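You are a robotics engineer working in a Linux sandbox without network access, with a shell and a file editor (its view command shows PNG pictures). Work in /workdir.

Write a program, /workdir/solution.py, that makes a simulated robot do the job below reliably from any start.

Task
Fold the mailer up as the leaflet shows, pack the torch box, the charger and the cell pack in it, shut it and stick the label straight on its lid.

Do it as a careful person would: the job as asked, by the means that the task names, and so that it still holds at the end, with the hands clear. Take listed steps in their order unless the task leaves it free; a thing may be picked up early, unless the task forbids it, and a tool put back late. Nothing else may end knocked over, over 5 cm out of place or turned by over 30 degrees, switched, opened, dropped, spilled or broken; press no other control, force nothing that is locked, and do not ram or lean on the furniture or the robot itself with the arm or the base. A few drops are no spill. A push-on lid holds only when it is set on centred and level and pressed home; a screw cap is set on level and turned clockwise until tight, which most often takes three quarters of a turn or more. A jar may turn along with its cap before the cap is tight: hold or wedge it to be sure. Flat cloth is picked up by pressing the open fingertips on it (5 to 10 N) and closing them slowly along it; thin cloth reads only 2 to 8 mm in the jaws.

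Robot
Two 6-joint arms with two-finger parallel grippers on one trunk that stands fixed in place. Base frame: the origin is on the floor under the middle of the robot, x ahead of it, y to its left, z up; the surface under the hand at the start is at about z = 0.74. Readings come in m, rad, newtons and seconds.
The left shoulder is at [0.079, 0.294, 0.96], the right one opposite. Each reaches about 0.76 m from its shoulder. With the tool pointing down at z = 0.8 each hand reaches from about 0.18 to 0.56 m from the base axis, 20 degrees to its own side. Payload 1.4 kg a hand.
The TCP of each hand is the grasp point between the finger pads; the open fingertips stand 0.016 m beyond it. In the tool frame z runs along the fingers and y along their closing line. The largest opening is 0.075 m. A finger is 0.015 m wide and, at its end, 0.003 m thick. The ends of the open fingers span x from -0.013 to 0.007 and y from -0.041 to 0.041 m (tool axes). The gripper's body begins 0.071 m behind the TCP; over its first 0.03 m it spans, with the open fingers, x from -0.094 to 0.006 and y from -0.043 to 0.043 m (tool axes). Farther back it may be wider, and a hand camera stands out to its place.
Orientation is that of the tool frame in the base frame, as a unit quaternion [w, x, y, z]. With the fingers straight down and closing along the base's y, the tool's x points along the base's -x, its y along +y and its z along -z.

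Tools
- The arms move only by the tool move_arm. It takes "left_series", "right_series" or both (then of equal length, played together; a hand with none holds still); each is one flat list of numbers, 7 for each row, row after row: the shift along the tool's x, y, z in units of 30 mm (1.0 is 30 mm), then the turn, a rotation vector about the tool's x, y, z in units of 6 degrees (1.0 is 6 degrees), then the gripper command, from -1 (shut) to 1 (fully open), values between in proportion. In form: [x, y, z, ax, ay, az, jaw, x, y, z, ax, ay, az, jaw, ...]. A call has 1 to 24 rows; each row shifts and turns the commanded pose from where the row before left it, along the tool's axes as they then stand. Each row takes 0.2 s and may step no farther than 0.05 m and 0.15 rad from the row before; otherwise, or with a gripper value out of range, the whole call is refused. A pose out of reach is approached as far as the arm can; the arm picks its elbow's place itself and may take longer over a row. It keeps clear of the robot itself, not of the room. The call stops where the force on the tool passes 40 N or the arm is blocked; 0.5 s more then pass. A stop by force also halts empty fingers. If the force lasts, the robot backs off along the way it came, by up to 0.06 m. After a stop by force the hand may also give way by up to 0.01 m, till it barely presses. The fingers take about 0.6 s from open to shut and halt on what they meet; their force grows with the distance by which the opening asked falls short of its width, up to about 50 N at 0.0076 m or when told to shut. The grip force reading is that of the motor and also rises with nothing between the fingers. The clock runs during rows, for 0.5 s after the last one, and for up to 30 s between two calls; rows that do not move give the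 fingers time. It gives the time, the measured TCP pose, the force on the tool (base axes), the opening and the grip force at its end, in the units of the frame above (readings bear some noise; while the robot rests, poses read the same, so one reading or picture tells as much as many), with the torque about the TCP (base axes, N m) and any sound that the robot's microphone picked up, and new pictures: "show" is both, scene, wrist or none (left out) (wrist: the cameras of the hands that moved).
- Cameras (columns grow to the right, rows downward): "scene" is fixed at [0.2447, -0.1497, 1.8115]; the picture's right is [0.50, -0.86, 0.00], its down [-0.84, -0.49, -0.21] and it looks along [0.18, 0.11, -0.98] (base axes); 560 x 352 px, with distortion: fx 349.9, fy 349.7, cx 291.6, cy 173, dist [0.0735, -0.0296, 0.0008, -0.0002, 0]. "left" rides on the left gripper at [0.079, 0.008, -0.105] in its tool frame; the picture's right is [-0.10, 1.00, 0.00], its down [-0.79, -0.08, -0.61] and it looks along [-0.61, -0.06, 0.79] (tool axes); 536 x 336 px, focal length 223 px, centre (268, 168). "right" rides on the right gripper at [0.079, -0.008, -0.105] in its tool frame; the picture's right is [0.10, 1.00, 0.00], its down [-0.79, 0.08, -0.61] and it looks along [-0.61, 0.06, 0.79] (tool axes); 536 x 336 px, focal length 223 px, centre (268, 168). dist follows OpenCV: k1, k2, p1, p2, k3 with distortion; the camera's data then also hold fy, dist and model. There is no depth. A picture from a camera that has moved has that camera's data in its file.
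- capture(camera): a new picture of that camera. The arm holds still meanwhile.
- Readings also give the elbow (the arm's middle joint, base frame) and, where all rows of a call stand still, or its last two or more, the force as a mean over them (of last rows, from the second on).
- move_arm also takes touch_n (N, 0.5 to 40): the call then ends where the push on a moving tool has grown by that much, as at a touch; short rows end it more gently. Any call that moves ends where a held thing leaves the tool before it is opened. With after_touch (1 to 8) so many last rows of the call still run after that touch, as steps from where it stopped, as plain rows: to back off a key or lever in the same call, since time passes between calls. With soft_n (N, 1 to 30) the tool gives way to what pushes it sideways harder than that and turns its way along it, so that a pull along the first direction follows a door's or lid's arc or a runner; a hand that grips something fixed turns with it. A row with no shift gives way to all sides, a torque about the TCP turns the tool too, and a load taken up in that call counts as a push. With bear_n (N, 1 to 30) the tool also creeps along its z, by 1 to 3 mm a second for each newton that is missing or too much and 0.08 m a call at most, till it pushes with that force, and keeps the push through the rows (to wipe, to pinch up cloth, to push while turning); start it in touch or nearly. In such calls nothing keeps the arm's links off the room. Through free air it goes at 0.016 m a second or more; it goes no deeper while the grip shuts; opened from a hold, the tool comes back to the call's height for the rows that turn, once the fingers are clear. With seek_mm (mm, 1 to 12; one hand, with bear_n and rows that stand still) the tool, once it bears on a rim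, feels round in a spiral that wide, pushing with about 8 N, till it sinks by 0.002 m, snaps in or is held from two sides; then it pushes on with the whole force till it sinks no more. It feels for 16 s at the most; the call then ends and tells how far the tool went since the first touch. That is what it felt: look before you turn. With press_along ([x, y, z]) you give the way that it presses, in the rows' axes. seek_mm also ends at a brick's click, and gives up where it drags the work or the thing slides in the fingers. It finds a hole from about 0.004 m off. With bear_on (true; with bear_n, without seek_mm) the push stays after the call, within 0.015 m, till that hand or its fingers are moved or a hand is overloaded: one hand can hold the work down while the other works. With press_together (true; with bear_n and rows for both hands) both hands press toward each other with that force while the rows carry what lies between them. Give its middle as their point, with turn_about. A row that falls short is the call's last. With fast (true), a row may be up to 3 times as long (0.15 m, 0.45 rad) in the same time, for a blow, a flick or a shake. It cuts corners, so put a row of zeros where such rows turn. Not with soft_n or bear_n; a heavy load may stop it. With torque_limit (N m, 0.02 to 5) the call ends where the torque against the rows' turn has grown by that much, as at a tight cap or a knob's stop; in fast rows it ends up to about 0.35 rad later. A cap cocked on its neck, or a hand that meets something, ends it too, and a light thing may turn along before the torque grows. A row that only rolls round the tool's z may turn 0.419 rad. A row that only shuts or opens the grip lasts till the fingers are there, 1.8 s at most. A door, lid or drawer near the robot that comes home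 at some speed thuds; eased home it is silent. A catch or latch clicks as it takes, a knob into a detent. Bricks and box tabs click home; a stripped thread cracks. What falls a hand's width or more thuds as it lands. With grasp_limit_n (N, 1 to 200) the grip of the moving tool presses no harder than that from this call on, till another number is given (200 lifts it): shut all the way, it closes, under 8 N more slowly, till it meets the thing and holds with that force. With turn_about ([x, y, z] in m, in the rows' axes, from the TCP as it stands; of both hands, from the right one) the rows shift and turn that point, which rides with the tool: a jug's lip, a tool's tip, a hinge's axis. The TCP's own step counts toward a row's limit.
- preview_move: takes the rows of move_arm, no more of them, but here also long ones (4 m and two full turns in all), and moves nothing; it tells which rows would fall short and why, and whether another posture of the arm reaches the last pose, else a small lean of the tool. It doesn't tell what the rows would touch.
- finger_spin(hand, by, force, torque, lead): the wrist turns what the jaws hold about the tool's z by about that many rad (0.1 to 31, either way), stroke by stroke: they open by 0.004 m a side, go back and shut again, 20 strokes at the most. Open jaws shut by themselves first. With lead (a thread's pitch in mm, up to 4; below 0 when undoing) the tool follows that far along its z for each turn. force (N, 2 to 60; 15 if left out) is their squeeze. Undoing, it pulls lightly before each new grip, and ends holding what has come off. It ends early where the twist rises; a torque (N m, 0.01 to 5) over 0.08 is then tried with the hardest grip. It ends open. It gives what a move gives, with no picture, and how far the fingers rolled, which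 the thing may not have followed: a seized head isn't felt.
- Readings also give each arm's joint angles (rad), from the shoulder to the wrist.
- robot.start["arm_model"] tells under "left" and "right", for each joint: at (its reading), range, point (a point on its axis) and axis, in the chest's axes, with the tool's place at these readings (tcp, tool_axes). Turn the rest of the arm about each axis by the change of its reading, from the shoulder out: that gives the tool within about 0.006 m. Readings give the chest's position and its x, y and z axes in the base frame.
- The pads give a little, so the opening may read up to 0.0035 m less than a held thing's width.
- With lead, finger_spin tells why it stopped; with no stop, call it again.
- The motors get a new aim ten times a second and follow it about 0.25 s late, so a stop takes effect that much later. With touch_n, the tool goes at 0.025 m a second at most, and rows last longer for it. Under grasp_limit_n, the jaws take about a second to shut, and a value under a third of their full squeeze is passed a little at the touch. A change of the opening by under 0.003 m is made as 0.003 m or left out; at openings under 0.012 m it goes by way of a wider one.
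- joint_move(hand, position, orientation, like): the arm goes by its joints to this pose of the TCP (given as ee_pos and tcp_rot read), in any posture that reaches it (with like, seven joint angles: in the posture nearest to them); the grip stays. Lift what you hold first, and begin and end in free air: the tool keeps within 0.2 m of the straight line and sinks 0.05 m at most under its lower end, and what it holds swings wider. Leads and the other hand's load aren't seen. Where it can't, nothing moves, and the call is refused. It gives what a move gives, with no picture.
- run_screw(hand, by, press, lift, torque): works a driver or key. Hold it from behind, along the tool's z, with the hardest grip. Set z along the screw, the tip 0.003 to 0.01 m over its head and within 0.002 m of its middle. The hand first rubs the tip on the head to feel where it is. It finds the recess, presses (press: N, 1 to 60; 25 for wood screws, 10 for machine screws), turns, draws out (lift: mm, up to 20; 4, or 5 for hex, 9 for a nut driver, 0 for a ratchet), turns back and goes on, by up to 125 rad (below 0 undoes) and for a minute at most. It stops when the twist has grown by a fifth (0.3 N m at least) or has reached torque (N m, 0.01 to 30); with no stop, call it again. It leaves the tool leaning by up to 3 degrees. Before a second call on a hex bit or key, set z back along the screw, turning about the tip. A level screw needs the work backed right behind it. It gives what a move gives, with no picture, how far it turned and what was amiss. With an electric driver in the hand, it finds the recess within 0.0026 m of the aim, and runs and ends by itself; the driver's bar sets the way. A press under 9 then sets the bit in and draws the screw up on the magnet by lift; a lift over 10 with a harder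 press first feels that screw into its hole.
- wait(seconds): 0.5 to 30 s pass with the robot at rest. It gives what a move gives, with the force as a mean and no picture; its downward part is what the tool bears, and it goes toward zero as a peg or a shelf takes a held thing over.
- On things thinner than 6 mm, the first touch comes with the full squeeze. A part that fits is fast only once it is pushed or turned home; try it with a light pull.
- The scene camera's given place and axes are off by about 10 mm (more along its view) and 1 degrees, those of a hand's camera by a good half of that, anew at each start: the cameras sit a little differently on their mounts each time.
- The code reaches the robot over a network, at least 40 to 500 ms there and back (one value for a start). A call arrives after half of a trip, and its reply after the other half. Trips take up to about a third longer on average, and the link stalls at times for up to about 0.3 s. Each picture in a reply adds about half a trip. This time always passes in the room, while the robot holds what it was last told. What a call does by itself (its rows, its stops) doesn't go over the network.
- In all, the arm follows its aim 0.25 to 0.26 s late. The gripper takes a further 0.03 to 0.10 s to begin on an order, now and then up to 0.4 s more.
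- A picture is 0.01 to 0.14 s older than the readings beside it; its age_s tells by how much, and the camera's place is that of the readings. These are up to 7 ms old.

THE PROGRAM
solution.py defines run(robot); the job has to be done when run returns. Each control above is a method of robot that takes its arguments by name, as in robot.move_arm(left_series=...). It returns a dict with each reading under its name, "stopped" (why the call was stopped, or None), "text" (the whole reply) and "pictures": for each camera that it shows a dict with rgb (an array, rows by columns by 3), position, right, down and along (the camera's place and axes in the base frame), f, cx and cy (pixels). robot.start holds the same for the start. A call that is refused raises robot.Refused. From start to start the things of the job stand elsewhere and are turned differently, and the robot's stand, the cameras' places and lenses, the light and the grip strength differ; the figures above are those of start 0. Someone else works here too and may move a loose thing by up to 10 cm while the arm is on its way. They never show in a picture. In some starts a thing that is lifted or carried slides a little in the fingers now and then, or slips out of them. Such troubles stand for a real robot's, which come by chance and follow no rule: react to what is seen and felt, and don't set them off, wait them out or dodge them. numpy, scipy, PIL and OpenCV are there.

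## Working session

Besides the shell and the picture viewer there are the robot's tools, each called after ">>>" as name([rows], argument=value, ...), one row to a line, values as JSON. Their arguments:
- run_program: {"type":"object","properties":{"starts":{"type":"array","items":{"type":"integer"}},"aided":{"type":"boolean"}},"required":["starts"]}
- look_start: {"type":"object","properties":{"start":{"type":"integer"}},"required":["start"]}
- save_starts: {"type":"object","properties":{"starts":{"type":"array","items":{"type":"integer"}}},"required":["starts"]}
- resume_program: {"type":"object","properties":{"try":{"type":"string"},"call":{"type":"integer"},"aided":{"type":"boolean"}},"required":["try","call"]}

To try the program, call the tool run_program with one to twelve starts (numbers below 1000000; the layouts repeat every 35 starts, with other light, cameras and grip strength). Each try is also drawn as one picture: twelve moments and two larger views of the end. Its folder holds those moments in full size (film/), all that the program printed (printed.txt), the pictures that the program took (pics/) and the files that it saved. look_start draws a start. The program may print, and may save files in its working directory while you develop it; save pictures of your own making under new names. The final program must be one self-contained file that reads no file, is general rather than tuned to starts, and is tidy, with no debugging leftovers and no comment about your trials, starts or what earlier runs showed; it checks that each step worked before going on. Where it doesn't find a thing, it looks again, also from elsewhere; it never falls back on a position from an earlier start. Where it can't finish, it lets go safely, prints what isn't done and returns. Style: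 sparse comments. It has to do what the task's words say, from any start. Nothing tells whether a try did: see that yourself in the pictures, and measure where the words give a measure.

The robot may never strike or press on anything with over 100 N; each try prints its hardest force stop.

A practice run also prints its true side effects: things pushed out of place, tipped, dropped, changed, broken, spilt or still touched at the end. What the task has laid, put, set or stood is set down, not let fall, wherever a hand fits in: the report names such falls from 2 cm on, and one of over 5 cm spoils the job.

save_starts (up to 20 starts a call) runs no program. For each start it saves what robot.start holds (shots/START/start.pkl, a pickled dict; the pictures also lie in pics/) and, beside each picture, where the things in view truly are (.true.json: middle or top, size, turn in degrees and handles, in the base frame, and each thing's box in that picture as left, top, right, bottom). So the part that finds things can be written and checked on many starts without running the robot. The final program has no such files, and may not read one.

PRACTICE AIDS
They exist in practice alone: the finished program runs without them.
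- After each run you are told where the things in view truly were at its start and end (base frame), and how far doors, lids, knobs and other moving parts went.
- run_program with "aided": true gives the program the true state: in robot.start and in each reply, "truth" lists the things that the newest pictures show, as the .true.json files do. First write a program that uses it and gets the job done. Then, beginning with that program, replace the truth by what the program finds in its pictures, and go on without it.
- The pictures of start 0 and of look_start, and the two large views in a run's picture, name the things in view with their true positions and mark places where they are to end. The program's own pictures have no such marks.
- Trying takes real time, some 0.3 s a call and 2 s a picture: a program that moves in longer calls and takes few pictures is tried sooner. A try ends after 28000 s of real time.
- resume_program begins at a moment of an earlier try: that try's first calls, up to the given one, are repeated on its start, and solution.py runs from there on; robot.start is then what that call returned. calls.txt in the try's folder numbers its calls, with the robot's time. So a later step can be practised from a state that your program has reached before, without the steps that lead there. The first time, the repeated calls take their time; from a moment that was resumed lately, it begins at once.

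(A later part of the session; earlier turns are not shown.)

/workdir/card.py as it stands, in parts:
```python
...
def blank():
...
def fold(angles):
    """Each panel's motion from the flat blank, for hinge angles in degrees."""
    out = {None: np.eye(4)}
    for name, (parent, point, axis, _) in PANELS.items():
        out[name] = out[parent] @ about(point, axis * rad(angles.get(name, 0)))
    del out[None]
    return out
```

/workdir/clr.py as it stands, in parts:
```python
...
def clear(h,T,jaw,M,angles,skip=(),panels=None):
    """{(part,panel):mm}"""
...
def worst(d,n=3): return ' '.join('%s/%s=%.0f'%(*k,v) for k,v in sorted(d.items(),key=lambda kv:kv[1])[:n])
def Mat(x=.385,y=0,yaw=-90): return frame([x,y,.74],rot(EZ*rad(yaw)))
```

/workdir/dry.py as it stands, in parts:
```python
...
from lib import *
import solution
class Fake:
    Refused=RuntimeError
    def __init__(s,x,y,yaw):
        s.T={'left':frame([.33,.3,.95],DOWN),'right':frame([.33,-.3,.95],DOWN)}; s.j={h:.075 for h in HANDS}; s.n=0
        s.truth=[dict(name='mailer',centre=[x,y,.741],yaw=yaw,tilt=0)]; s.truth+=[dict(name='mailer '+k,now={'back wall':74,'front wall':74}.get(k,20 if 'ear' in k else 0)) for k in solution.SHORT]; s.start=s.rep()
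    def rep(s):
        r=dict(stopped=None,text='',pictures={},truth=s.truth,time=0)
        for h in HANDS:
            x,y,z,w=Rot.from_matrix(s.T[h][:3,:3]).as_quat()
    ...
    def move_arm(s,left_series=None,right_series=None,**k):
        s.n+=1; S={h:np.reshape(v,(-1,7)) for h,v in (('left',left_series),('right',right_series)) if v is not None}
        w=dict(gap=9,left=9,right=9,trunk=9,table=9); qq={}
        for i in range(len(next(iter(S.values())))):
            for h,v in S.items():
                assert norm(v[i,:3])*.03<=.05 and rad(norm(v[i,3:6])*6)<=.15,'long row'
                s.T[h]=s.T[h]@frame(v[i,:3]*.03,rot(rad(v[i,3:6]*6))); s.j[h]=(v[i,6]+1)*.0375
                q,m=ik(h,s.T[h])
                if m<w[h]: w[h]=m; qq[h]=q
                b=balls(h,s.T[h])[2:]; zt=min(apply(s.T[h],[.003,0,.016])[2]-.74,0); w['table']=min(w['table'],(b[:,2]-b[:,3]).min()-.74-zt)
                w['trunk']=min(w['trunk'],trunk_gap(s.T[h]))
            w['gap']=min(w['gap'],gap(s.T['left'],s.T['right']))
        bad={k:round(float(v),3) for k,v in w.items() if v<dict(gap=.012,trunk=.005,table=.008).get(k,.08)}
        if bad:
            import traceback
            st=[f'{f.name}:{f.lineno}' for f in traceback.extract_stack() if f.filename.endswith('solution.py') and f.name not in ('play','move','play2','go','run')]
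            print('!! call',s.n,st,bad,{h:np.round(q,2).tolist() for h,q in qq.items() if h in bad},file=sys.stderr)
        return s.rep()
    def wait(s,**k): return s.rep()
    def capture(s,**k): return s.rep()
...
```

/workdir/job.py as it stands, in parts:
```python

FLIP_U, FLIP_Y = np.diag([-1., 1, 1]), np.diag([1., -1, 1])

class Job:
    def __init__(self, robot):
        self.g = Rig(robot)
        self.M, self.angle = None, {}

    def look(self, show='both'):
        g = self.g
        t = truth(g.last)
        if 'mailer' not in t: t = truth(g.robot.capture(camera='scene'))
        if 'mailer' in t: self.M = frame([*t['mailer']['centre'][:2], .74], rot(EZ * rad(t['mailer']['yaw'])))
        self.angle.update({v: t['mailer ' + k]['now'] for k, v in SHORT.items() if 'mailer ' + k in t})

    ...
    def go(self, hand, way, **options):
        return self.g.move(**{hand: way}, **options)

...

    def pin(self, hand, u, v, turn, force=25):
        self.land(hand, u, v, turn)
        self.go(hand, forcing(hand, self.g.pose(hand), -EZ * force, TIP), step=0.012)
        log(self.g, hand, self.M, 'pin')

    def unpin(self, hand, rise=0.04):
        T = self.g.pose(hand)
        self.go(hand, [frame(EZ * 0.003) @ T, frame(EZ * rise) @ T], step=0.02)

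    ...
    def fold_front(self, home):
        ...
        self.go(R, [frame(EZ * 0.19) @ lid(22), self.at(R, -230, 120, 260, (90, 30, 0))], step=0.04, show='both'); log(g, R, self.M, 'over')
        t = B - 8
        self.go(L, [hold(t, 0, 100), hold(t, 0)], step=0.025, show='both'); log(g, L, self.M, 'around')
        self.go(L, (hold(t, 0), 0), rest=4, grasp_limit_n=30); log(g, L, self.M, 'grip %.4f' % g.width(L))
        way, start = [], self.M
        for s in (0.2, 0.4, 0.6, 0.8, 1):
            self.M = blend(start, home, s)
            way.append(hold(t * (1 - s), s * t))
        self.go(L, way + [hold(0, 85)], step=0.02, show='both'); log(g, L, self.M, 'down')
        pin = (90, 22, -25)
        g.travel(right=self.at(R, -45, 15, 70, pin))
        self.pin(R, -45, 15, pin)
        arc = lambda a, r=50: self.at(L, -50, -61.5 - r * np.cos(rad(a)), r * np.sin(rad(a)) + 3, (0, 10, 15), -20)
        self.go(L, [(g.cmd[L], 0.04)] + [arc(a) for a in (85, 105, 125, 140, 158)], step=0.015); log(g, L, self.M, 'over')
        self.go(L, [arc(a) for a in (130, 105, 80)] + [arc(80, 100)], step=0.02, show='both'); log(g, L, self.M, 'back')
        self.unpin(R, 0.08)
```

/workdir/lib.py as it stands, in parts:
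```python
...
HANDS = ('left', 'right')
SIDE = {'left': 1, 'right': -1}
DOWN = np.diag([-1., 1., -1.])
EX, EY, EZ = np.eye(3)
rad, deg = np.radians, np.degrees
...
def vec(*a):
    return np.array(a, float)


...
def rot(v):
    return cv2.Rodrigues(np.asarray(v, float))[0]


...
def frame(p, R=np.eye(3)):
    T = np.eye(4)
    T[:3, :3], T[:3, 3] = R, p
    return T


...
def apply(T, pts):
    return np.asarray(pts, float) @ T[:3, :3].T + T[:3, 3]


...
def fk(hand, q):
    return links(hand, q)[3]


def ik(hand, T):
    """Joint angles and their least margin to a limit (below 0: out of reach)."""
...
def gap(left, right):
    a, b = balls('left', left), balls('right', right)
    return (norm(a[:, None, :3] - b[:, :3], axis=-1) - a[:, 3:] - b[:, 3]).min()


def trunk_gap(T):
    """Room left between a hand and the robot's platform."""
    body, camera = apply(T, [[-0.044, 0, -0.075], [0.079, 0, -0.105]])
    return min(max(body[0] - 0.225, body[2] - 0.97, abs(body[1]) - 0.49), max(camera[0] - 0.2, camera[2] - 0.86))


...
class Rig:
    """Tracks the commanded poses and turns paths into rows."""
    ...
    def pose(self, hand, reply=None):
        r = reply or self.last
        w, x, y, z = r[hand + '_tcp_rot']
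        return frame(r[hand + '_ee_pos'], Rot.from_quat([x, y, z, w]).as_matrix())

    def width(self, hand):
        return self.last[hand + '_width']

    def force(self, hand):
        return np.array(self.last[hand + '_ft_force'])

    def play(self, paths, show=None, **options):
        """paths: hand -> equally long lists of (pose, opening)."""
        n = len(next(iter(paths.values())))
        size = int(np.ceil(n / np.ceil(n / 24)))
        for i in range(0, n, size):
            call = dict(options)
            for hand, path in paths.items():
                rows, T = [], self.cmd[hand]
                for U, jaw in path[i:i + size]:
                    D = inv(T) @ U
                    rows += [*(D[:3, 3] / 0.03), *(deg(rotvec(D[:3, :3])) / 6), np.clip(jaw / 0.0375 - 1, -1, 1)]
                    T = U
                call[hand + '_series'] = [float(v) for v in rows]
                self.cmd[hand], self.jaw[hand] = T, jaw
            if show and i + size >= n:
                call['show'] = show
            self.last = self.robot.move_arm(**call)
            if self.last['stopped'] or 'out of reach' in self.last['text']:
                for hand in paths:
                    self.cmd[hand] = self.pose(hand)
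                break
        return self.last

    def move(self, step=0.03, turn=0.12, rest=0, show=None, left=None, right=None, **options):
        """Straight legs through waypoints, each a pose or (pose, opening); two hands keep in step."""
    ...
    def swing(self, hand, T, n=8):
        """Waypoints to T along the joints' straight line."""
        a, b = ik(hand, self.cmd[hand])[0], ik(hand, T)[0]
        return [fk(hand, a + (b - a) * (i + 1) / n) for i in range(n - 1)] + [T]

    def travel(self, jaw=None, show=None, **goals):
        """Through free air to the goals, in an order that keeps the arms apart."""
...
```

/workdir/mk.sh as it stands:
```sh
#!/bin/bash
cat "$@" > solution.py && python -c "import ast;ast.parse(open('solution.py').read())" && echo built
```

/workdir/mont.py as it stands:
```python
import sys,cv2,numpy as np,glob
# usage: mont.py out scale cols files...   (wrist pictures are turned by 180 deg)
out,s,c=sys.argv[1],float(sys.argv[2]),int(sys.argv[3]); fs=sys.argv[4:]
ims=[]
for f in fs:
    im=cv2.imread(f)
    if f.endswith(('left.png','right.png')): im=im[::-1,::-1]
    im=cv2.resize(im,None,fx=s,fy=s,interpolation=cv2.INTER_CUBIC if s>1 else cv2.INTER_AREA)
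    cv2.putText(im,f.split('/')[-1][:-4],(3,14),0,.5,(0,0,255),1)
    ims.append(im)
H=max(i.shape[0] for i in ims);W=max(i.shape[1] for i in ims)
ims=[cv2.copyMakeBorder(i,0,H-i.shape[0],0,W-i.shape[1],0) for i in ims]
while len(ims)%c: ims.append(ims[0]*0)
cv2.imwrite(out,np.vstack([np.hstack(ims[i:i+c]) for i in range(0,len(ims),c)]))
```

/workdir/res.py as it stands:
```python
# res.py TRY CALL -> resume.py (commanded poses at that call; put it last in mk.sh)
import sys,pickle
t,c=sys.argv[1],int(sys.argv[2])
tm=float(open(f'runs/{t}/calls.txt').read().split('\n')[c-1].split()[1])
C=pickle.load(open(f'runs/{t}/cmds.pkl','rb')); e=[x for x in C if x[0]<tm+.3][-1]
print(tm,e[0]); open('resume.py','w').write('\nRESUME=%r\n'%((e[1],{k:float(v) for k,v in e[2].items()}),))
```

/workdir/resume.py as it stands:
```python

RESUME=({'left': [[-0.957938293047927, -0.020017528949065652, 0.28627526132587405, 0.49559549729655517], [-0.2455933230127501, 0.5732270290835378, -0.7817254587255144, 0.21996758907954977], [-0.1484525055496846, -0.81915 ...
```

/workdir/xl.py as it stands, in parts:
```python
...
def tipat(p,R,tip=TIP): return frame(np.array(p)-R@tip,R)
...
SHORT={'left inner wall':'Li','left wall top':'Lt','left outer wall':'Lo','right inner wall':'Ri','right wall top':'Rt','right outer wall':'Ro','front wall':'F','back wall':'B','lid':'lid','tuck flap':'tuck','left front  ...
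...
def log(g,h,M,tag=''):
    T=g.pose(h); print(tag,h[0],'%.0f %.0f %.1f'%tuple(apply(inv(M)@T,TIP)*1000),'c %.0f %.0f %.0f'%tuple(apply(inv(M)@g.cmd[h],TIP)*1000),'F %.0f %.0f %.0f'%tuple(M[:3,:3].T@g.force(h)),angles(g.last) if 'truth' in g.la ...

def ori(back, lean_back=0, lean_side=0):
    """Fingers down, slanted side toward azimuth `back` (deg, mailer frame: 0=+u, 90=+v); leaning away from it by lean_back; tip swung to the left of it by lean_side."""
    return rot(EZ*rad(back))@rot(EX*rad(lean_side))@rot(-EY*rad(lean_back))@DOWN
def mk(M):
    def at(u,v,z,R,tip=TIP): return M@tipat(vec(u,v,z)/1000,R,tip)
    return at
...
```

>>> resume_program(try="039_start1", call=37, aided=true)

```text
start 1: the program ran to its end; ended at 136 s after 15 calls; force stops 0; side effects: none; picture: runs/043_start1/film.png
truly, at the start (base frame, m): mailer middle [0.411, 0.055, 0.741], turned -83.0 degrees; torch box middle [0.312, 0.351, 0.753], turned 141.0 degrees; mailer inside top [0.415, 0.055, 0.743], turned -83.0 degrees; charger middle [0.607, 0.314, 0.751], turned 164.0 degrees; cell pack middle [0.317, -0.252, 0.752], turned -79.0 degrees; label middle [0.479, -0.366, 0.815], turned -77.0 degrees; mailer right front ear middle [0.334, -0.078, 0.741], turned to -0.0 degrees (shut 90.0, open 0.0); mailer right wall top middle [0.43, -0.109, 0.741], turned to 0.0 degrees (shut 90.0, open 0.0); mailer right inner wall middle [0.434, -0.143, 0.741], turned to 0.0 degrees (shut 90.0, open 0.0); mailer right outer wall middle [0.426, -0.075, 0.741], turned to 0.0 degrees (shut 90.0, open 0.0); mailer left front ear middle [0.306, 0.166, 0.741], turned to -0.0 degrees (shut 90.0, open 0.0); mailer front wall middle [0.319, 0.044, 0.741], turned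 to 0.0 degrees (shut 90.0, open 0.0); mailer left outer wall middle [0.396, 0.184, 0.741], turned to 0.0 degrees (shut 90.0, open 0.0); mailer left wall top middle [0.392, 0.218, 0.741], turned to 0.0 degrees (shut 90.0, open 0.0); mailer left inner wall middle [0.388, 0.252, 0.741], turned to 0.0 degrees (shut 90.0, open 0.0); mailer right back ear middle [0.517, -0.056, 0.741], turned to 0.0 degrees (shut 90.0, open 0.0)
truly, at the end (base frame, m): mailer middle [0.469, -0.026, 0.742], turned -106.0 degrees; torch box middle [0.312, 0.351, 0.753], turned 141.0 degrees; mailer inside top [0.473, -0.027, 0.743], turned -106.0 degrees; charger middle [0.607, 0.314, 0.751], turned 164.0 degrees; cell pack middle [0.317, -0.252, 0.752], turned -79.0 degrees; label middle [0.479, -0.366, 0.815], turned -77.0 degrees; mailer right inner wall middle [0.414, -0.217, 0.742], turned to 0.0 degrees (shut 90.0, open 0.0); mailer right front ear middle [0.354, -0.12, 0.761], turned to 1.2 degrees (shut 90.0, open 0.0); mailer right wall top middle [0.424, -0.184, 0.742], turned to 0.2 degrees (shut 90.0, open 0.0); mailer left front ear middle [0.421, 0.115, 0.76], turned to 0.1 degrees (shut 90.0, open 0.0); label feeder middle [0.514, -0.358, 0.777], turned -77.0 degrees; mailer right outer wall middle [0.433, -0.151, 0.741], turned to -0.0 degrees (shut 90.0, open 0.0); mailer right lid wing middle [0.56, -0.167, 0.847], turned to 0.0 degrees (shut 90.0, open 0.0); mailer right back ear middle [0.511, -0.165, 0.766], turned to 0.6 degrees (shut 90.0, open 0.0); mailer left inner wall middle [0.524, 0.166, 0.742], turned to 0.2 degrees (shut 90.0, open 0.0); black lead middle [0.374, 0.545, 0.743]
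truly, parts that move: mailer right front ear turns from 90 (shut) to 0 (open) degrees: -0 at the start, -0 to 1.9 on the way, 1.2 at the end; mailer right wall top turns from 90 (shut) to 0 (open) degrees: 0 at the start, 0 to 0.2 on the way, 0.2 at the end; mailer right inner wall turns from 90 (shut) to 0 (open) degrees: 0 at the start, 0 to 0 on the way, 0 at the end; mailer right outer wall turns from 90 (shut) to 0 (open) degrees: 0 at the start, 0 to 2 on the way, -0 at the end; mailer left front ear turns from 90 (shut) to 0 (open) degrees: -0 at the start, -0 to 0.1 on the way, 0.1 at the end; mailer front wall turns from 90 (shut) to 0 (open) degrees: 0 at the start, 0 to 83.6 on the way, 38.4 at the end; mailer left outer wall turns from 90 (shut) to 0 (open) degrees: 0 at the start, 0 to 0.8 on the way, 0 at the end; mailer left wall top turns from 90 (shut) to 0 (open) degrees: 0 at the start, 0 to 0.3 on the way, 0.3 at the end
over r 230 121 260.7 c 230 120 260 F -1 3 0 Ro=1 eRF=1 eLB=10 |432 5 793 y-94 t55
around l -48 -18 141.1 c -50 -20 134 F -0 -1 1 Ro=1 B=55 eRF=1 eLB=10 |432 5 793 y-94 t55
grip 0.0022 l -47 -18 140.4 c -50 -20 134 F -1 -0 -2 F=4 B=57 eRF=1 eLB=10 |433 4 794 y-94 t57
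down l -45 -49 46.1 c -50 -64 35 F -2 -1 2 Lo=1 F=78 B=56 eRF=1 eLB=10 wL=14 |401 -1 748 y-89 t5
   ! stopped in row 11 (right hand): the arm was blocked; the commanded pose is now the measured one
pin r 33 24 19.3 c 33 24 19 F -1 0 0 Lo=1 Ro=1 F=84 B=56 lid=8 eRF=1 eRB=1 |399 -2 743 y-89 t1
over l -45 14 33.6 c -50 4 27 F -0 -0 2 F=38 B=55 eRF=1 eRB=1 |472 -26 741 y-106 t0
back l -47 -51 105.6 c -50 -60 107 F 1 1 -2 F=38 B=55 lid=8 eRF=1 eRB=1 |472 -26 741 y-106 t0
end l -298 -80 185.5 c -300 -88 194 F -1 1 -1 eRF=1 eRB=1 |469 -26 742 y-106 t0
```

```bash
cd /workdir
cat e13.py; cat runs/038_start1/printed.txt | cut -c1-150; sed -n 44,53p runs/043_start1/calls.txt
```

```text
def run(robot):
    g=Rig(robot); L,Rh=HANDS
    M=trueM(g.last); at,fat=mkf(M)
    Rr=ori(90,35,20)
    g.move(right=[frame(EZ*.01)@g.pose(Rh),at(155,-25,30,Rr),at(30,-10,30,Rr),at(30,-10,14,Rr)],left=at(-200,100,60,ori(90,0,-50)),step=.02)
    g.move(right=at(30,-10,-4,Rr),step=.005,rest=1)
    g.move(right=forcing(Rh,g.pose(Rh),vec(0,0,-20),TIP),step=.01,show='scene'); log(g,Rh,M)
    M=trueM(g.last); at,fat=mkf(M)
    W=M@fold({'B':74})['B']
    def way(psi,rho=.04):
        o=[np.interp(psi,[0,45,90,120,150],c) for c in ((90,)*5,(0,15,30,38,42),(-50,-48,-35,-25,-15))]
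        return tipat(apply(W,[-.095-rho*np.cos(rad(psi)),.092,.0015+rho*np.sin(rad(psi))]),M[:3,:3]@ori(*o))
    g.move(left=[way(-20,.1),way(-25)],step=.015,show='both'); log(g,L,M)
    for A in ((0,20,40,60),(80,100),(120,135),(150,),(165,),(180,),(195,)):
        g.move(left=[way(a) for a in A],step=.01,show='wrist'); log(g,L,M,A[-1])
    g.move(left=[way(a) for a in (160,130,100,70)]+[way(60,.1)],step=.015,show='both'); log(g,L,M,'back')
   ! right hand : row 8 (row 8: the arm would meet the robot's body; short by 0.004 m and 0.017 rad)
 r 29 -6 12.8 c 29 -6 13 F -3 3 9 Li=1 Lt=1 Rt=1 B=72 eRF=1 eLB=-1 eRB=-1 wL=1 |353 17 741 y-73 t0
 l -133 85 27.4 c -131 86 26 F -1 1 -0 Li=1 Lt=1 B=72 eRF=1 eLB=-1 eRB=-1 wL=1 |353 17 741 y-73 t0
60 l -119 42 41.8 c -115 37 40 F -1 2 -0 Li=1 Lt=1 B=78 eRF=1 eLB=48 eRB=-1 wL=1 |352 17 741 y-73 t0
100 l -97 32 40.4 c -88 32 42 F -3 -1 0 Li=1 Lt=1 B=78 eRF=1 eLB=83 eRB=-1 wL=1 |352 16 741 y-73 t0
135 l -76 41 38.6 c -67 43 39 F -3 -1 1 Lt=1 Rt=1 B=67 eRF=1 eLB=120 eRB=-1 wL=1 |352 16 741 y-73 t0
150 l -67 48 37.4 c -60 51 36 F -3 -2 1 Lt=1 Rt=1 B=57 eRF=1 eLB=138 eRB=-1 wL=1 |352 16 741 y-73 t0
165 l -63 55 33.5 c -56 60 34 F -1 -2 1 Lt=1 Rt=1 B=56 eRF=1 eLB=155 eRB=-1 wL=1 |352 16 741 y-73 t0
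180 l -62 62 30.1 c -55 70 31 F -1 -2 0 Lt=1 Rt=1 B=50 eRF=1 eLB=166 eRB=-1 wL=1 |352 16 741 y-73 t0
195 l -61 70 26.9 c -56 80 28 F -1 -2 2 Lt=1 Rt=1 B=40 eRF=1 eLB=172 eRB=-1 wL=1 |352 16 741 y-73 t0
   ! left hand : row 11 (row 11: the arm would meet the robot's body; short by 0.003 m and 0.0 rad)
back l -129 8 51.7 c -129 8 52 F 1 1 -2 Li=1 Lt=1 Rt=1 B=52 eRF=1 eLB=94 eRB=-1 |352 16 741 y-73 t0
44 113.0 s move_arm
45 115.8 s move_arm
46 117.3 s move_arm
47 119.5 s move_arm
48 123.1 s move_arm
49 126.2 s move_arm
50 128.8 s move_arm
51 131.0 s move_arm
52 135.1 s move_arm
```

```bash
cd /workdir && python - <<'E'
s=open('job.py').read()
s=s.replace("def pin(self, hand, u, v, turn, force=25)","def pin(self, hand, u, v, turn, force=20)")
s=s.replace("        self.M, self.angle = None, {}\n","        self.M, self.angle = None, {}\n        JOBS.append(self)\n")
s=s.replace("FLIP_U, FLIP_Y =","JOBS = []\nOTHER = {'left': 'right', 'right': 'left'}\nFLIP_U, FLIP_Y =")
s+='''
    def hold(self, hand):
        """Takes the front wall by its faces, to keep the mailer still."""
        g = self.g
        at = lambda v, z: self.at(hand, -50, v, z, (0, 30, 0))
        g.travel(jaw=0.075, **{hand: at(-72, 90)})
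        self.go(hand, at(-68, 28), step=0.02)
        self.go(hand, (at(-61.5, 28), 0), step=0.003, rest=3, grasp_limit_n=30); log(g, hand, self.M, 'hold %.4f' % g.width(hand))
        self.angle['F'] = 90

    def let_go(self, hand):
        T = self.g.cmd[hand]
        self.go(hand, [(T, 0.05), T, T, frame(EZ * 0.07) @ T], step=0.025)

    def ear_way(self, hand, wall, psi, rho=38):
        s = 1 if wall == 'B' else -1
        p = apply(fold(self.angle)[wall], vec(-95 - rho * np.cos(rad(psi)), s * (61.5 + (20 if s > 0 else 30)), 1.5 + rho * np.sin(rad(psi))) / 1000) * 1000
        if s > 0:
            turn = [np.interp(psi, [0, 45, 90, 120, 150], c) for c in ((90,) * 5, (0, 15, 30, 38, 42), (-50, -48, -35, -25, -15))]
        else:
            turn = (0, 32, np.interp(psi, [0, 90], [10, 0]))
        return self.at(hand, *p, turn)

    def fold_ears(self, hand):
        g, n = self.g, hand[0].upper()
        way = lambda *a: self.ear_way(hand, *a)
        g.travel(jaw=0, **{hand: frame(EZ * 0.06) @ way('F', -30)})
        self.go(hand, [way('F', a) for a in (-30, 0, 30, 60, 90, 115, 140, 165, 190)], step=0.012, show='wrist'); log(g, hand, self.M, 'F')
        self.go(hand, [way('F', 150), frame(EZ * 0.05) @ way('F', 130)], step=0.015, show='wrist'); log(g, hand, self.M, 'F off')
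        self.angle[f'e{n}F'] = 90
        self.go(hand, [self.at(hand, -180, 0, 90, (60, 20, -30)), way('B', -10, 100), way('B', -30)], step=0.03)
        self.go(hand, [way('B', a) for a in (0, 20, 40, 60, 80, 100, 120, 135, 150, 165, 185)], step=0.012, show='wrist'); log(g, hand, self.M, 'B')
        self.go(hand, [way('B', 160), frame(vec(0, 0, 0.055)) @ way('B', 130, 50), self.at(hand, -150, 0, 100, (90, 30, -30))], step=0.015, show='both'); log(g, hand, self.M, 'B off')
        self.angle[f'e{n}B'] = 90
'''
open('job.py','w').write(s)
s=open('dry.py').read()
s=s.replace("import solution\n","import solution,clr\n")
s=s.replace("            w['gap']=","""            if solution.JOBS and solution.JOBS[-1].M is not None and CARD:
                J=solution.JOBS[-1]
                for h in S:
                    for kk,vv in clr.clear(h,s.T[h],s.j[h],J.M,J.angle,skip=('fp','fm')).items():
                        if vv<4: hit[(h[0]+kk[0],kk[1])]=min(vv,hit.get((h[0]+kk[0],kk[1]),9))
            w['gap']=""")
s=s.replace("qq={}\n","qq={}; hit={}\n").replace("        if bad:\n","        if hit: bad['card']=clr.worst(hit,4)\n        if bad:\n")
s=s.replace("class Fake:","import os\nCARD=os.environ.get('CARD'); ANG=eval(os.environ.get('ANG','{}'))\nclass Fake:")
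s=s.replace("now={'back wall':74,'front wall':74}.get(k,20 if 'ear' in k else 0)","now=ANG.get(solution.SHORT[k],{'back wall':74,'front wall':74}.get(k,0))")
open('dry.py','w').write(s)
E
cat > m2.py <<'E'

def run(robot):
    j=Job(robot); g=j.g; L,R=HANDS; self=j
    j.look(); j.M=frame([.398,-.001,.74],rot(EZ*rad(-89)))
    pin = (90, 22, -25)
    self.pin(R, -45, 15, pin)
    arc = lambda a, r=50: self.at(L, -50, -61.5 - r * np.cos(rad(a)), r * np.sin(rad(a)) + 3, (0, 10, 15), -20)
    self.go(L, [(g.cmd[L], 0.04)] + [arc(a) for a in (85, 105, 125, 140, 158)], step=0.015); log(g, L, self.M, 'over')
    self.go(L, [arc(a) for a in (130, 105, 80)] + [arc(80, 100)], step=0.02, show='both'); log(g, L, self.M, 'back')
    self.unpin(R, 0.08)
    for h in (L,R):
        g.travel(**{h:j.at(h,-180,-60,130,(0,30,0))},show='both')
        j.look(); j.hold(OTHER[h]); j.look(); j.angle['F']=90; j.fold_ears(h); j.let_go(OTHER[h])
    g.travel(left=frame([.3,.3,.95],DOWN),right=frame([.3,-.3,.95],DOWN),show='both'); log(g,'left',j.M,'end')
E
python res.py 043_start1 44; ./mk.sh lib.py card.py xl.py job.py m2.py resume.py; CARD=1 ANG="dict(B=60,lid=9)" python dry.py .398 0 -89
```

```text
113.0 113.0
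built
calls 29!! call 2 ['pin:387', 'land:383'] {'card': 'rcam/F=-2 rcam/eRF=3'} {}
!! call 3 ['pin:388'] {'card': 'rcam/F=-3 rbody/eRF=-1 rbody/F=-1 rcam/eRF=-1'} {}
!! call 6 ['unpin:393'] {'card': 'rbody/eRF=-1 rbody/F=-1 rbody/Ro=2'} {}
!! call 15 ['fold_ears:501'] {'card': 'lcam/F=-2'} {}
!! call 16 ['fold_ears:502'] {'card': 'lcam/F=-2'} {}
!! call 26 ['fold_ears:501'] {'card': 'rcam/F=-2'} {}
!! call 27 ['fold_ears:502'] {'card': 'rcam/F=-2'} {}
```

```bash
cd /workdir && cat > /tmp/s.py <<'E'
from clr import *
import itertools
M=Mat(.39,0,-90); at=mk(M)
FU,FY=np.diag([-1.,1,1]),np.diag([1.,-1,1])
R=M@tipat(vec(.05,-.0615,.028),FU@ori(0,30,0)@FY)
for psi in (-30,0,45,90,135,175):
    A=dict(B=72,lid=9,wL=10,F=90,eLF=90)
    p=apply(fold(A)['B'],vec(-95-38*np.cos(rad(psi)),61.5+22,1.5+38*np.sin(rad(psi)))/1000)*1000
    res=[]
    for o in itertools.product((0,20,45,70,90),(0,15,30,45),(-60,-45,-30,-15,0,15,30)):
        T=at(*p,ori(*o)); m=ik('left',T)[1]
        if m<.15: continue
        c=clear('left',T,0,M,A,panels=('B','lid','tuck','wL','F','eLF','Lo'))
        if psi>150: c={k:v+(8 if k[0][0]=='f' and k[1]=='B' else 0) for k,v in c.items()}
        c['gap','R']=gap(T,R)*1000-10; c['trunk','']=trunk_gap(T)*1000
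        res.append((min(c.values()),o,worst(c,2),m))
    res.sort(key=lambda r:-r[0])
    print(psi,p.round()); [print('   %.0f %s %s %.2f'%r) for r in res[:6]]
E
python - < /tmp/s.py
```

```text
-30 [-128.   86.   17.]
   21 (45, 30, -45) fm/Lo=21 fp/Lo=21 0.37
   21 (70, 15, -45) fp/Lo=21 fm/Lo=22 0.50
   21 (45, 45, -45) fm/Lo=21 fp/Lo=21 0.53
   21 (70, 15, -60) fp/Lo=21 body/table=21 0.38
   21 (90, 0, -60) fp/Lo=21 fm/Lo=23 0.45
   21 (70, 30, -45) fp/Lo=21 fm/Lo=21 0.73
0 [-133.   68.   22.]
   17 (70, 0, -45) fp/Lo=17 fm/Lo=19 0.18
   17 (90, 0, -45) fp/Lo=17 fm/Lo=19 0.57
   16 (0, 15, 30) fp/B=16 fm/Lo=17 0.85
   16 (90, 0, -60) fp/Lo=16 fm/Lo=19 0.49
   16 (70, 15, -45) fp/Lo=16 fm/Lo=18 0.60
   16 (0, 30, 30) fm/Lo=16 fp/Lo=18 0.75
45 [-122.   43.   31.]
   25 (90, 0, -60) fp/Lo=25 fm/B=25 0.49
   24 (0, 15, 30) fm/Lo=24 fp/Lo=26 0.78
   24 (70, 15, -60) fp/Lo=24 fm/B=24 0.47
   24 (90, 15, -60) fp/Lo=24 fm/Lo=27 0.56
   24 (20, 30, 15) fm/Lo=24 fp/Lo=25 0.86
   24 (70, 30, -60) fp/Lo=24 fm/Lo=26 0.48
90 [-95.  32.  34.]
   26 (20, 45, 15) fm/eLF=26 fm/Lo=26 0.68
   25 (0, 45, 15) body/wL=25 fm/Lo=26 0.83
   24 (0, 30, 15) body/wL=24 fm/Lo=27 0.93
   24 (90, 30, -60) fp/B=24 fm/B=24 0.57
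   23 (70, 45, -45) fm/wL=23 fm/eLF=24 0.64
   23 (70, 45, -60) fp/B=23 fm/B=24 0.49
135 [-68.  43.  31.]
   20 (0, 45, 30) fp/B=20 body/eLF=22 0.68
   19 (20, 45, 15) gap/R=19 body/eLF=20 0.77
   18 (0, 30, 30) body/eLF=18 fp/B=21 0.77
   15 (45, 45, 0) body/wL=15 body/lid=18 0.80
   10 (45, 30, 15) gap/R=10 body/lid=17 1.03
   10 (90, 30, -60) fp/B=10 fm/B=11 0.56
175 [-57.  65.  23.]
   6 (20, 45, 15) fp/B=6 fm/B=9 0.88
   6 (20, 30, 15) body/lid=6 fp/B=7 1.07
   5 (0, 30, 30) fp/B=5 fm/B=8 0.88
   5 (45, 45, 15) fp/B=5 fm/B=7 0.85
   5 (0, 15, 30) gap/R=5 fp/B=6 1.04
   5 (0, 45, 30) fp/B=5 body/wL=6 0.79
```

```bash
cd /workdir && python - <<'E'
s=open('job.py').read()
s=s.replace("[np.interp(psi, [0, 45, 90, 120, 150], c) for c in ((90,) * 5, (0, 15, 30, 38, 42), (-50, -48, -35, -25, -15))]","[np.interp(psi, [20, 90, 130], c) for c in ((70, 45, 20), (15, 40, 42), (-48, -15, 15))]")
s=s.replace("frame(vec(0, 0, 0.055)) @ way('B', 130, 50), self.at(hand, -150, 0, 100, (90, 30, -30))]","way('B', 130), way('B', 130) @ frame(-EZ * 0.08)]")
s=s.replace("self.at(hand, -180, 0, 90, (60, 20, -30))","self.at(hand, -180, 0, 90, (40, 25, -25))")
open('job.py','w').write(s)
E
./mk.sh lib.py card.py xl.py job.py m2.py resume.py; CARD=1 ANG="dict(B=60,lid=9)" python dry.py .398 0 -89
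```

```text
built
calls 29!! call 2 ['pin:387', 'land:383'] {'card': 'rcam/F=-2 rcam/eRF=3'} {}
!! call 3 ['pin:388'] {'card': 'rcam/F=-3 rbody/eRF=-1 rbody/F=-1 rcam/eRF=-1'} {}
!! call 6 ['unpin:393'] {'card': 'rbody/eRF=-1 rbody/F=-1 rbody/Ro=2'} {}
!! call 15 ['fold_ears:501'] {'card': 'lbody/wL=2'} {}
!! call 26 ['fold_ears:501'] {'card': 'rbody/wR=2'} {}
```

>>> resume_program(try="043_start1", call=44, aided=true)

```text
start 1: the program ran to its end; ended at 201 s after 29 calls; force stops 1, the hardest at 40 N; side effects: none; picture: runs/044_start1/film.png
truly, at the start (base frame, m): mailer middle [0.411, 0.055, 0.741], turned -83.0 degrees; torch box middle [0.312, 0.351, 0.753], turned 141.0 degrees; mailer inside top [0.415, 0.055, 0.743], turned -83.0 degrees; charger middle [0.607, 0.314, 0.751], turned 164.0 degrees; cell pack middle [0.317, -0.252, 0.752], turned -79.0 degrees; label middle [0.479, -0.366, 0.815], turned -77.0 degrees; mailer right front ear middle [0.334, -0.078, 0.741], turned to -0.0 degrees (shut 90.0, open 0.0); mailer right wall top middle [0.43, -0.109, 0.741], turned to 0.0 degrees (shut 90.0, open 0.0); mailer right inner wall middle [0.434, -0.143, 0.741], turned to 0.0 degrees (shut 90.0, open 0.0); mailer right outer wall middle [0.426, -0.075, 0.741], turned to 0.0 degrees (shut 90.0, open 0.0); mailer left front ear middle [0.306, 0.166, 0.741], turned to -0.0 degrees (shut 90.0, open 0.0); mailer front wall middle [0.319, 0.044, 0.741], turned to 0.0 degrees (shut 90.0, open 0.0); mailer left outer wall middle [0.396, 0.184, 0.741], turned to 0.0 degrees (shut 90.0, open 0.0); mailer left wall top middle [0.392, 0.218, 0.741], turned to 0.0 degrees (shut 90.0, open 0.0); mailer left inner wall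 middle [0.388, 0.252, 0.741], turned to 0.0 degrees (shut 90.0, open 0.0); mailer right back ear middle [0.517, -0.056, 0.741], turned to 0.0 degrees (shut 90.0, open 0.0)
truly, at the end (base frame, m): mailer middle [0.447, -0.016, 0.741], turned -96.0 degrees; torch box middle [0.312, 0.351, 0.753], turned 141.0 degrees; mailer inside top [0.451, -0.016, 0.743], turned -96.0 degrees; charger middle [0.607, 0.314, 0.751], turned 164.0 degrees; cell pack middle [0.317, -0.252, 0.752], turned -79.0 degrees; label middle [0.479, -0.366, 0.815], turned -77.0 degrees; mailer right inner wall middle [0.426, -0.214, 0.742], turned to -0.0 degrees (shut 90.0, open 0.0); mailer right front ear middle [0.351, -0.129, 0.763], turned to 1.2 degrees (shut 90.0, open 0.0); mailer right wall top middle [0.429, -0.18, 0.742], turned to 0.2 degrees (shut 90.0, open 0.0); label feeder middle [0.514, -0.358, 0.777], turned -77.0 degrees; mailer right outer wall middle [0.433, -0.145, 0.742], turned to 0.2 degrees (shut 90.0, open 0.0); mailer right back ear middle [0.514, -0.146, 0.765], turned to 0.6 degrees (shut 90.0, open 0.0); mailer left front ear middle [0.377, 0.115, 0.762], turned to 0.1 degrees (shut 90.0, open 0.0); mailer right lid wing middle [0.568, -0.14, 0.842], turned to -1.1 degrees (shut 90.0, open 0.0); mailer left inner wall middle [0.468, 0.182, 0.742], turned to 0.1 degrees (shut 90.0, open 0.0); mailer left wall top middle [0.464, 0.148, 0.742], turned to 0.3 degrees (shut 90.0, open 0.0)
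truly, parts that move: mailer right front ear turns from 90 (shut) to 0 (open) degrees: -0 at the start, -0 to 1.3 on the way, 1.2 at the end; mailer right wall top turns from 90 (shut) to 0 (open) degrees: 0 at the start, 0 to 0.2 on the way, 0.2 at the end; mailer right inner wall turns from 90 (shut) to 0 (open) degrees: 0 at the start, 0 to 0 on the way, -0 at the end; mailer right outer wall turns from 90 (shut) to 0 (open) degrees: 0 at the start, 0 to 1.2 on the way, 0.2 at the end; mailer left front ear turns from 90 (shut) to 0 (open) degrees: -0 at the start, -0 to 0.1 on the way, 0.1 at the end; mailer front wall turns from 90 (shut) to 0 (open) degrees: 0 at the start, 0 to 79 on the way, 43.7 at the end; mailer left outer wall turns from 90 (shut) to 0 (open) degrees: 0 at the start, 0 to 0.8 on the way, 0.2 at the end; mailer left wall top turns from 90 (shut) to 0 (open) degrees: 0 at the start, 0 to 0.3 on the way, 0.3 at the end
pin r 44 17 10.1 c 106 -63 -55 F -1 2 14 Lo=1 Ro=1 F=79 B=56 eRF=1 eRB=1 |400 0 747 y-89 t5
   ! stopped in row 1 (right hand): the force on the tool passed its limit at 40 N (the readings are from after the stop); the commanded pose is now the measured one
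over l -51 -68 40.2 c -51 -68 40 F 0 -0 0 F=47 B=56 eRF=1 eRB=1 |410 -2 744 y-91 t2
back l -49 -59 105.7 c -50 -60 107 F 1 0 -1 F=45 B=56 lid=8 eRF=1 eRB=1 |442 -14 741 y-101 t0
hold 0.0352 r 1 -15 108.9 c 50 -62 28 F -1 1 1 F=45 B=56 lid=8 eRF=1 eRB=1 |442 -14 741 y-101 t0
F l -56 -66 32.6 c -58 -68 32 F -0 1 1 F=45 B=56 lid=8 eRF=1 eLB=10 |442 -14 741 y-101 t0
F off l -67 -33 80.1 c -71 -32 82 F -1 -2 -2 F=45 B=56 lid=8 eRF=1 eLB=10 |442 -14 741 y-101 t0
   ! left hand : row 10 (row 10: joint 4 at its end (1 is at the shoulder); short by 0.014 m and 0.07 rad)
   ! left hand : row 2 (row 2: joint 4 at its end (1 is at the shoulder); short by 0.011 m and 0.07 rad)
B l -178 58 20.9 c -178 58 21 F 1 1 -3 F=45 B=56 lid=8 eRF=1 eLB=10 wL=14 |442 -14 741 y-101 t0
B off l -112 7 117.4 c -116 16 92 F 1 3 -2 F=45 B=56 lid=8 eRF=1 eLB=10 wL=14 |442 -14 741 y-101 t0
hold 0.0301 l -45 -76 61.5 c -50 -62 28 F 1 1 1 F=45 B=56 eRF=1 eLB=10 |442 -14 741 y-101 t0
F r 9 -20 106.0 c 58 -68 32 F -0 1 -0 F=45 B=56 lid=8 eRF=1 eRB=1 |442 -14 741 y-101 t0
F off r 38 4 153.5 c 71 -32 82 F -2 2 -1 F=45 B=56 lid=8 eRF=1 eRB=1 |442 -14 741 y-101 t0
B r 8 121 123.3 c 57 75 16 F 1 -1 1 F=44 B=50 lid=8 tuck=-6 eRB=1 wL=14 wR=-1 |447 -16 741 y-96 t0
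B off r 83 52 160.9 c 116 16 92 F -2 2 -2 F=44 B=50 lid=8 eRB=1 wR=-1 |447 -16 741 y-96 t0
end l -277 -202 233.3 c -281 -202 194 F -0 4 1 eRF=1 eRB=1 wR=-1 |447 -16 741 y-96 t0
```

```bash
cd /workdir
python - <<'E'
s=open('lib.py').read()
s=s.replace("""                for hand in paths:
                    self.cmd[hand] = self.pose(hand)""","""                for hand in HANDS if self.last['stopped'] else paths:
                    self.cmd[hand] = self.pose(hand)""")
open('lib.py','w').write(s)
s=open('job.py').read()
s=s.replace("way + [hold(0, 85)]","way + [hold(0, 85), frame(-EZ * 0.014) @ hold(0, 85)]")
open('job.py','w').write(s)
s=open('m2.py').read()
s=s.replace("    pin = (90, 22, -25)\n","    pin = (90, 22, -25)\n    j.go(L,frame(-EZ*.014)@g.cmd[L],step=.007); log(g,L,j.M,'low')\n")
open('m2.py','w').write(s)
E
./mk.sh lib.py card.py xl.py job.py m2.py resume.py; python dry.py .398 0 -89
```

```text
built
calls 30
```

>>> resume_program(try="043_start1", call=44, aided=true)

```text
start 1: the program ran to its end; ended at 208 s after 30 calls; force stops 0; side effects: none; picture: runs/045_start1/film.png
truly, at the start (base frame, m): mailer middle [0.411, 0.055, 0.741], turned -83.0 degrees; torch box middle [0.312, 0.351, 0.753], turned 141.0 degrees; mailer inside top [0.415, 0.055, 0.743], turned -83.0 degrees; charger middle [0.607, 0.314, 0.751], turned 164.0 degrees; cell pack middle [0.317, -0.252, 0.752], turned -79.0 degrees; label middle [0.479, -0.366, 0.815], turned -77.0 degrees; mailer right front ear middle [0.334, -0.078, 0.741], turned to -0.0 degrees (shut 90.0, open 0.0); mailer right wall top middle [0.43, -0.109, 0.741], turned to 0.0 degrees (shut 90.0, open 0.0); mailer right inner wall middle [0.434, -0.143, 0.741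], turned to 0.0 degrees (shut 90.0, open 0.0); mailer right outer wall middle [0.426, -0.075, 0.741], turned to 0.0 degrees (shut 90.0, open 0.0); mailer left front ear middle [0.306, 0.166, 0.741], turned to -0.0 degrees (shut 90.0, open 0.0); mailer front wall middle [0.319, 0.044, 0.741], turned to 0.0 degrees (shut 90.0, open 0.0); mailer left outer wall middle [0.396, 0.184, 0.741], turned to 0.0 degrees (shut 90.0, open 0.0); mailer left wall top middle [0.392, 0.218, 0.741], turned to 0.0 degrees (shut 90.0, open 0.0); mailer left inner wall middle [0.388, 0.252, 0.741], turned to 0.0 degrees (shut 90.0, open 0.0); mailer right back ear middle [0.517, -0.056, 0.741], turned to 0.0 degrees (shut 90.0, open 0.0)
truly, at the end (base frame, m): mailer middle [0.474, 0.001, 0.742], turned -94.0 degrees; torch box middle [0.312, 0.351, 0.753], turned 141.0 degrees; mailer inside top [0.478, 0.001, 0.743], turned -94.0 degrees; charger middle [0.607, 0.314, 0.751], turned 164.0 degrees; cell pack middle [0.317, -0.252, 0.752], turned -79.0 degrees; label middle [0.479, -0.366, 0.815], turned -77.0 degrees; mailer left front ear middle [0.42, 0.1, 0.782], turned to 88.7 degrees (shut 90.0, open 0.0); mailer right inner wall middle [0.461, -0.197, 0.742], turned to -0.0 degrees (shut 90.0, open 0.0); label feeder middle [0.514, -0.358, 0.777], turned -77.0 degrees; mailer right front ear middle [0.408, -0.09, 0.782], turned to 89.8 degrees (shut 90.0, open 0.0); mailer left inner wall middle [0.486, 0.2, 0.742], turned to 0.1 degrees (shut 90.0, open 0.0); mailer right wall top middle [0.463, -0.163, 0.742], turned to 0.1 degrees (shut 90.0, open 0.0); mailer left wall top middle [0.484, 0.166, 0.742], turned to 0.2 degrees (shut 90.0, open 0.0); mailer right outer wall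 middle [0.466, -0.128, 0.742], turned to 0.0 degrees (shut 90.0, open 0.0); mailer left outer wall middle [0.482, 0.131, 0.742], turned to -0.0 degrees (shut 90.0, open 0.0); black lead middle [0.374, 0.545, 0.743]
truly, parts that move: mailer right front ear turns from 90 (shut) to 0 (open) degrees: -0 at the start, -0 to 164.5 on the way, 89.8 at the end; mailer right wall top turns from 90 (shut) to 0 (open) degrees: 0 at the start, 0 to 0.2 on the way, 0.1 at the end; mailer right inner wall turns from 90 (shut) to 0 (open) degrees: 0 at the start, 0 to 0 on the way, -0 at the end; mailer right outer wall turns from 90 (shut) to 0 (open) degrees: 0 at the start, 0 to 0.5 on the way, 0 at the end; mailer left front ear turns from 90 (shut) to 0 (open) degrees: -0 at the start, -0 to 166.5 on the way, 88.7 at the end; mailer front wall turns from 90 (shut) to 0 (open) degrees: 0 at the start, 0 to 88.9 on the way, 50.5 at the end; mailer left outer wall turns from 90 (shut) to 0 (open) degrees: 0 at the start, 0 to 0.8 on the way, -0 at the end; mailer left wall top turns from 90 (shut) to 0 (open) degrees: 0 at the start, 0 to 0.3 on the way, 0.2 at the end
low l -46 -61 34.5 c -52 -77 21 F 0 0 3 Lo=1 F=84 B=56 eRF=1 eLB=10 wL=14 |400 -1 741 y-89 t0
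pin r 47 15 7.0 c 107 -65 -56 F -3 3 13 Lo=1 F=85 B=56 eRF=1 eRB=1 |400 0 741 y-89 t0
over l -54 -25 25.4 c -50 4 27 F -3 -6 3 F=87 B=56 eRF=1 eLB=10 eRB=1 |408 -2 741 y-93 t0
back l -49 -57 107.3 c -50 -60 107 F -1 -0 -2 F=50 B=56 lid=8 eRF=1 eRB=1 |409 -2 741 y-94 t0
hold 0.0257 r 47 -60 33.6 c 50 -62 28 F -2 2 1 F=51 B=56 eRF=1 |435 -2 741 y-90 t0
F l -59 -45 37.6 c -58 -68 32 F -1 4 1 F=87 B=57 eLF=166 eRF=1 eLB=10 |433 -1 741 y-94 t0
F off l -68 -32 80.4 c -71 -32 82 F 1 1 -2 F=87 B=57 eLF=90 eRF=1 eLB=10 |433 -1 741 y-94 t0
B l -54 76 24.1 c -57 75 16 F -1 -2 1 F=87 B=35 lid=8 eLF=89 eRF=1 eLB=172 wL=14 |434 -2 741 y-95 t0
B off l -111 20 93.1 c -116 15 92 F -0 2 -1 F=87 B=47 eLF=89 eRF=1 eLB=92 wL=14 |434 -2 741 y-95 t0
   ! right hand : row 1 (row 1: the arm can't take that pose from this posture; short by 0.0 m and 0.087 rad)
hold 0.0352 l -46 -59 31.7 c -50 -61 28 F -2 -3 1 F=50 B=52 eLF=89 eRF=1 eLB=92 |471 -4 742 y-96 t0
F r 77 -56 19.6 c 58 -68 32 F 2 7 0 F=88 B=53 eLF=89 eRF=164 eLB=92 |462 -3 741 y-96 t0
F off r 85 -52 58.3 c 71 -32 82 F -0 -1 -2 F=89 eLF=89 eRF=127 eLB=92 |462 -2 742 y-94 t0
B r 64 62 15.9 c 57 76 15 F 2 -5 5 F=88 B=54 eLF=89 eRF=90 eRB=-1 |468 2 741 y-91 t0
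B off r 126 1 72.8 c 116 18 93 F -1 3 -1 F=89 eLF=89 eRF=90 eLB=92 eRB=-1 |467 1 741 y-92 t0
end l -282 -200 192.7 c -284 -205 194 F -1 2 -1 eLF=89 eRF=90 |474 1 742 y-94 t0
```

```bash
cd /workdir && ls runs/045_start1/pics | grep png | tr '\n' ' '; ls runs/045_start1/film; python mont.py v/a.png 1 3 $(ls runs/045_start1/pics/*.png | sed -n 3,8p)
```

```text
067_left.png 067_scene.png 074_left.png 074_scene.png 076_left.png 076_scene.png 082_left.png 084_left.png 086_left.png 088_left.png 088_scene.png 090_right.png 090_scene.png 096_right.png 097_right.png 100_right.png 101_right.png 101_scene.png 103_left.png 103_right.png 103_scene.png 00_109s.png
01_113s.png
02_130s.png
03_135s.png
04_144s.png
05_152s.png
06_166s.png
07_171s.png
08_181s.png
09_192s.png
10_207s.png
11_208s.png
```

View /workdir/v/a.png

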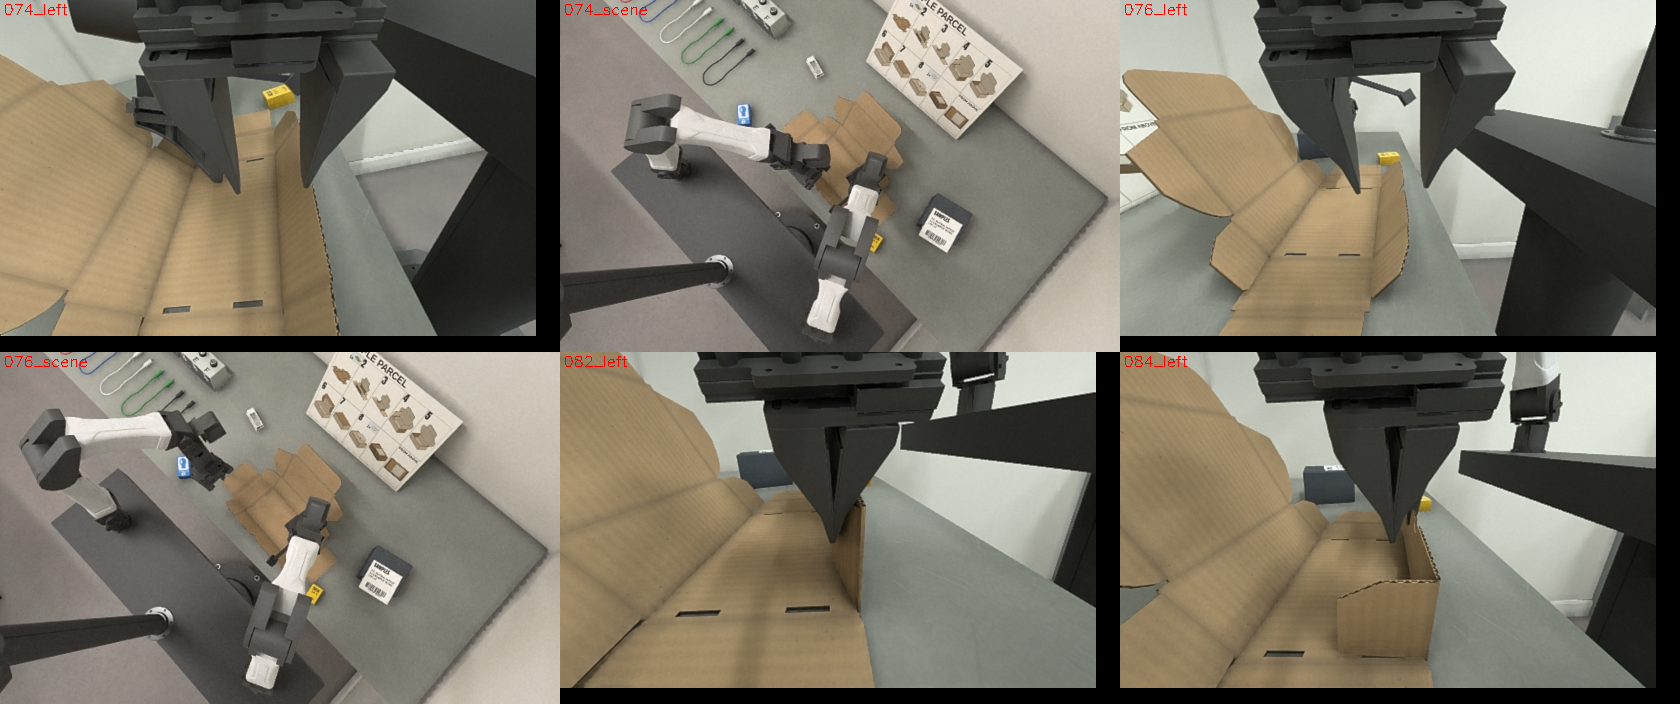

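```bash
cd /workdir
cat > e14.py <<'E'

def run(robot):
    g=Rig(robot); rng=np.random.default_rng(1); D=[]
    def rnd(h):
        while True:
            p=vec(rng.uniform(.3,.52),SIDE[h]*rng.uniform(.17,.3),rng.uniform(.9,.96))
            R=rot(EZ*rng.uniform(-.6,.6))@rot(EX*rng.uniform(-.6,.6))@rot(-EY*rng.uniform(0,.7))@DOWN
            T=frame(p,R); q,m=ik(h,T)
            if m>.3 and trunk_gap(T)>.03: return T
    for i in range(36):
        q0={h:ik(h,g.pose(h))[0] for h in HANDS}
        if i%3==0:
            while True:
                G={h:rnd(h) for h in HANDS}
                if gap(*G.values())>.06: break
        else: G={h:fk(h,ik(h,g.cmd[h])[0]+rng.normal(size=6)*vec(.025,.025,.025,.06,.06,.06)) for h in HANDS}
        g.move(step=.04,turn=.14,**{h:g.swing(h,G[h],4) for h in HANDS})
        q1={h:ik(h,g.pose(h))[0] for h in HANDS}
        if i%6==0: g.last=robot.wait(seconds=1.)
        D.append({h:(q0[h],ik(h,g.cmd[h])[0],q1[h],ik(h,g.pose(h))[0],g.force(h)) for h in HANDS})
    pickle.dump(D,open('fric.pkl','wb'))
E
./mk.sh lib.py card.py xl.py job.py e14.py; sed -i 's/^    def wait(s,\*\*k)/    def wait(s,**k)/' dry.py; python dry.py; rm -f fric.pkl
```

```text
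built
calls 36
```

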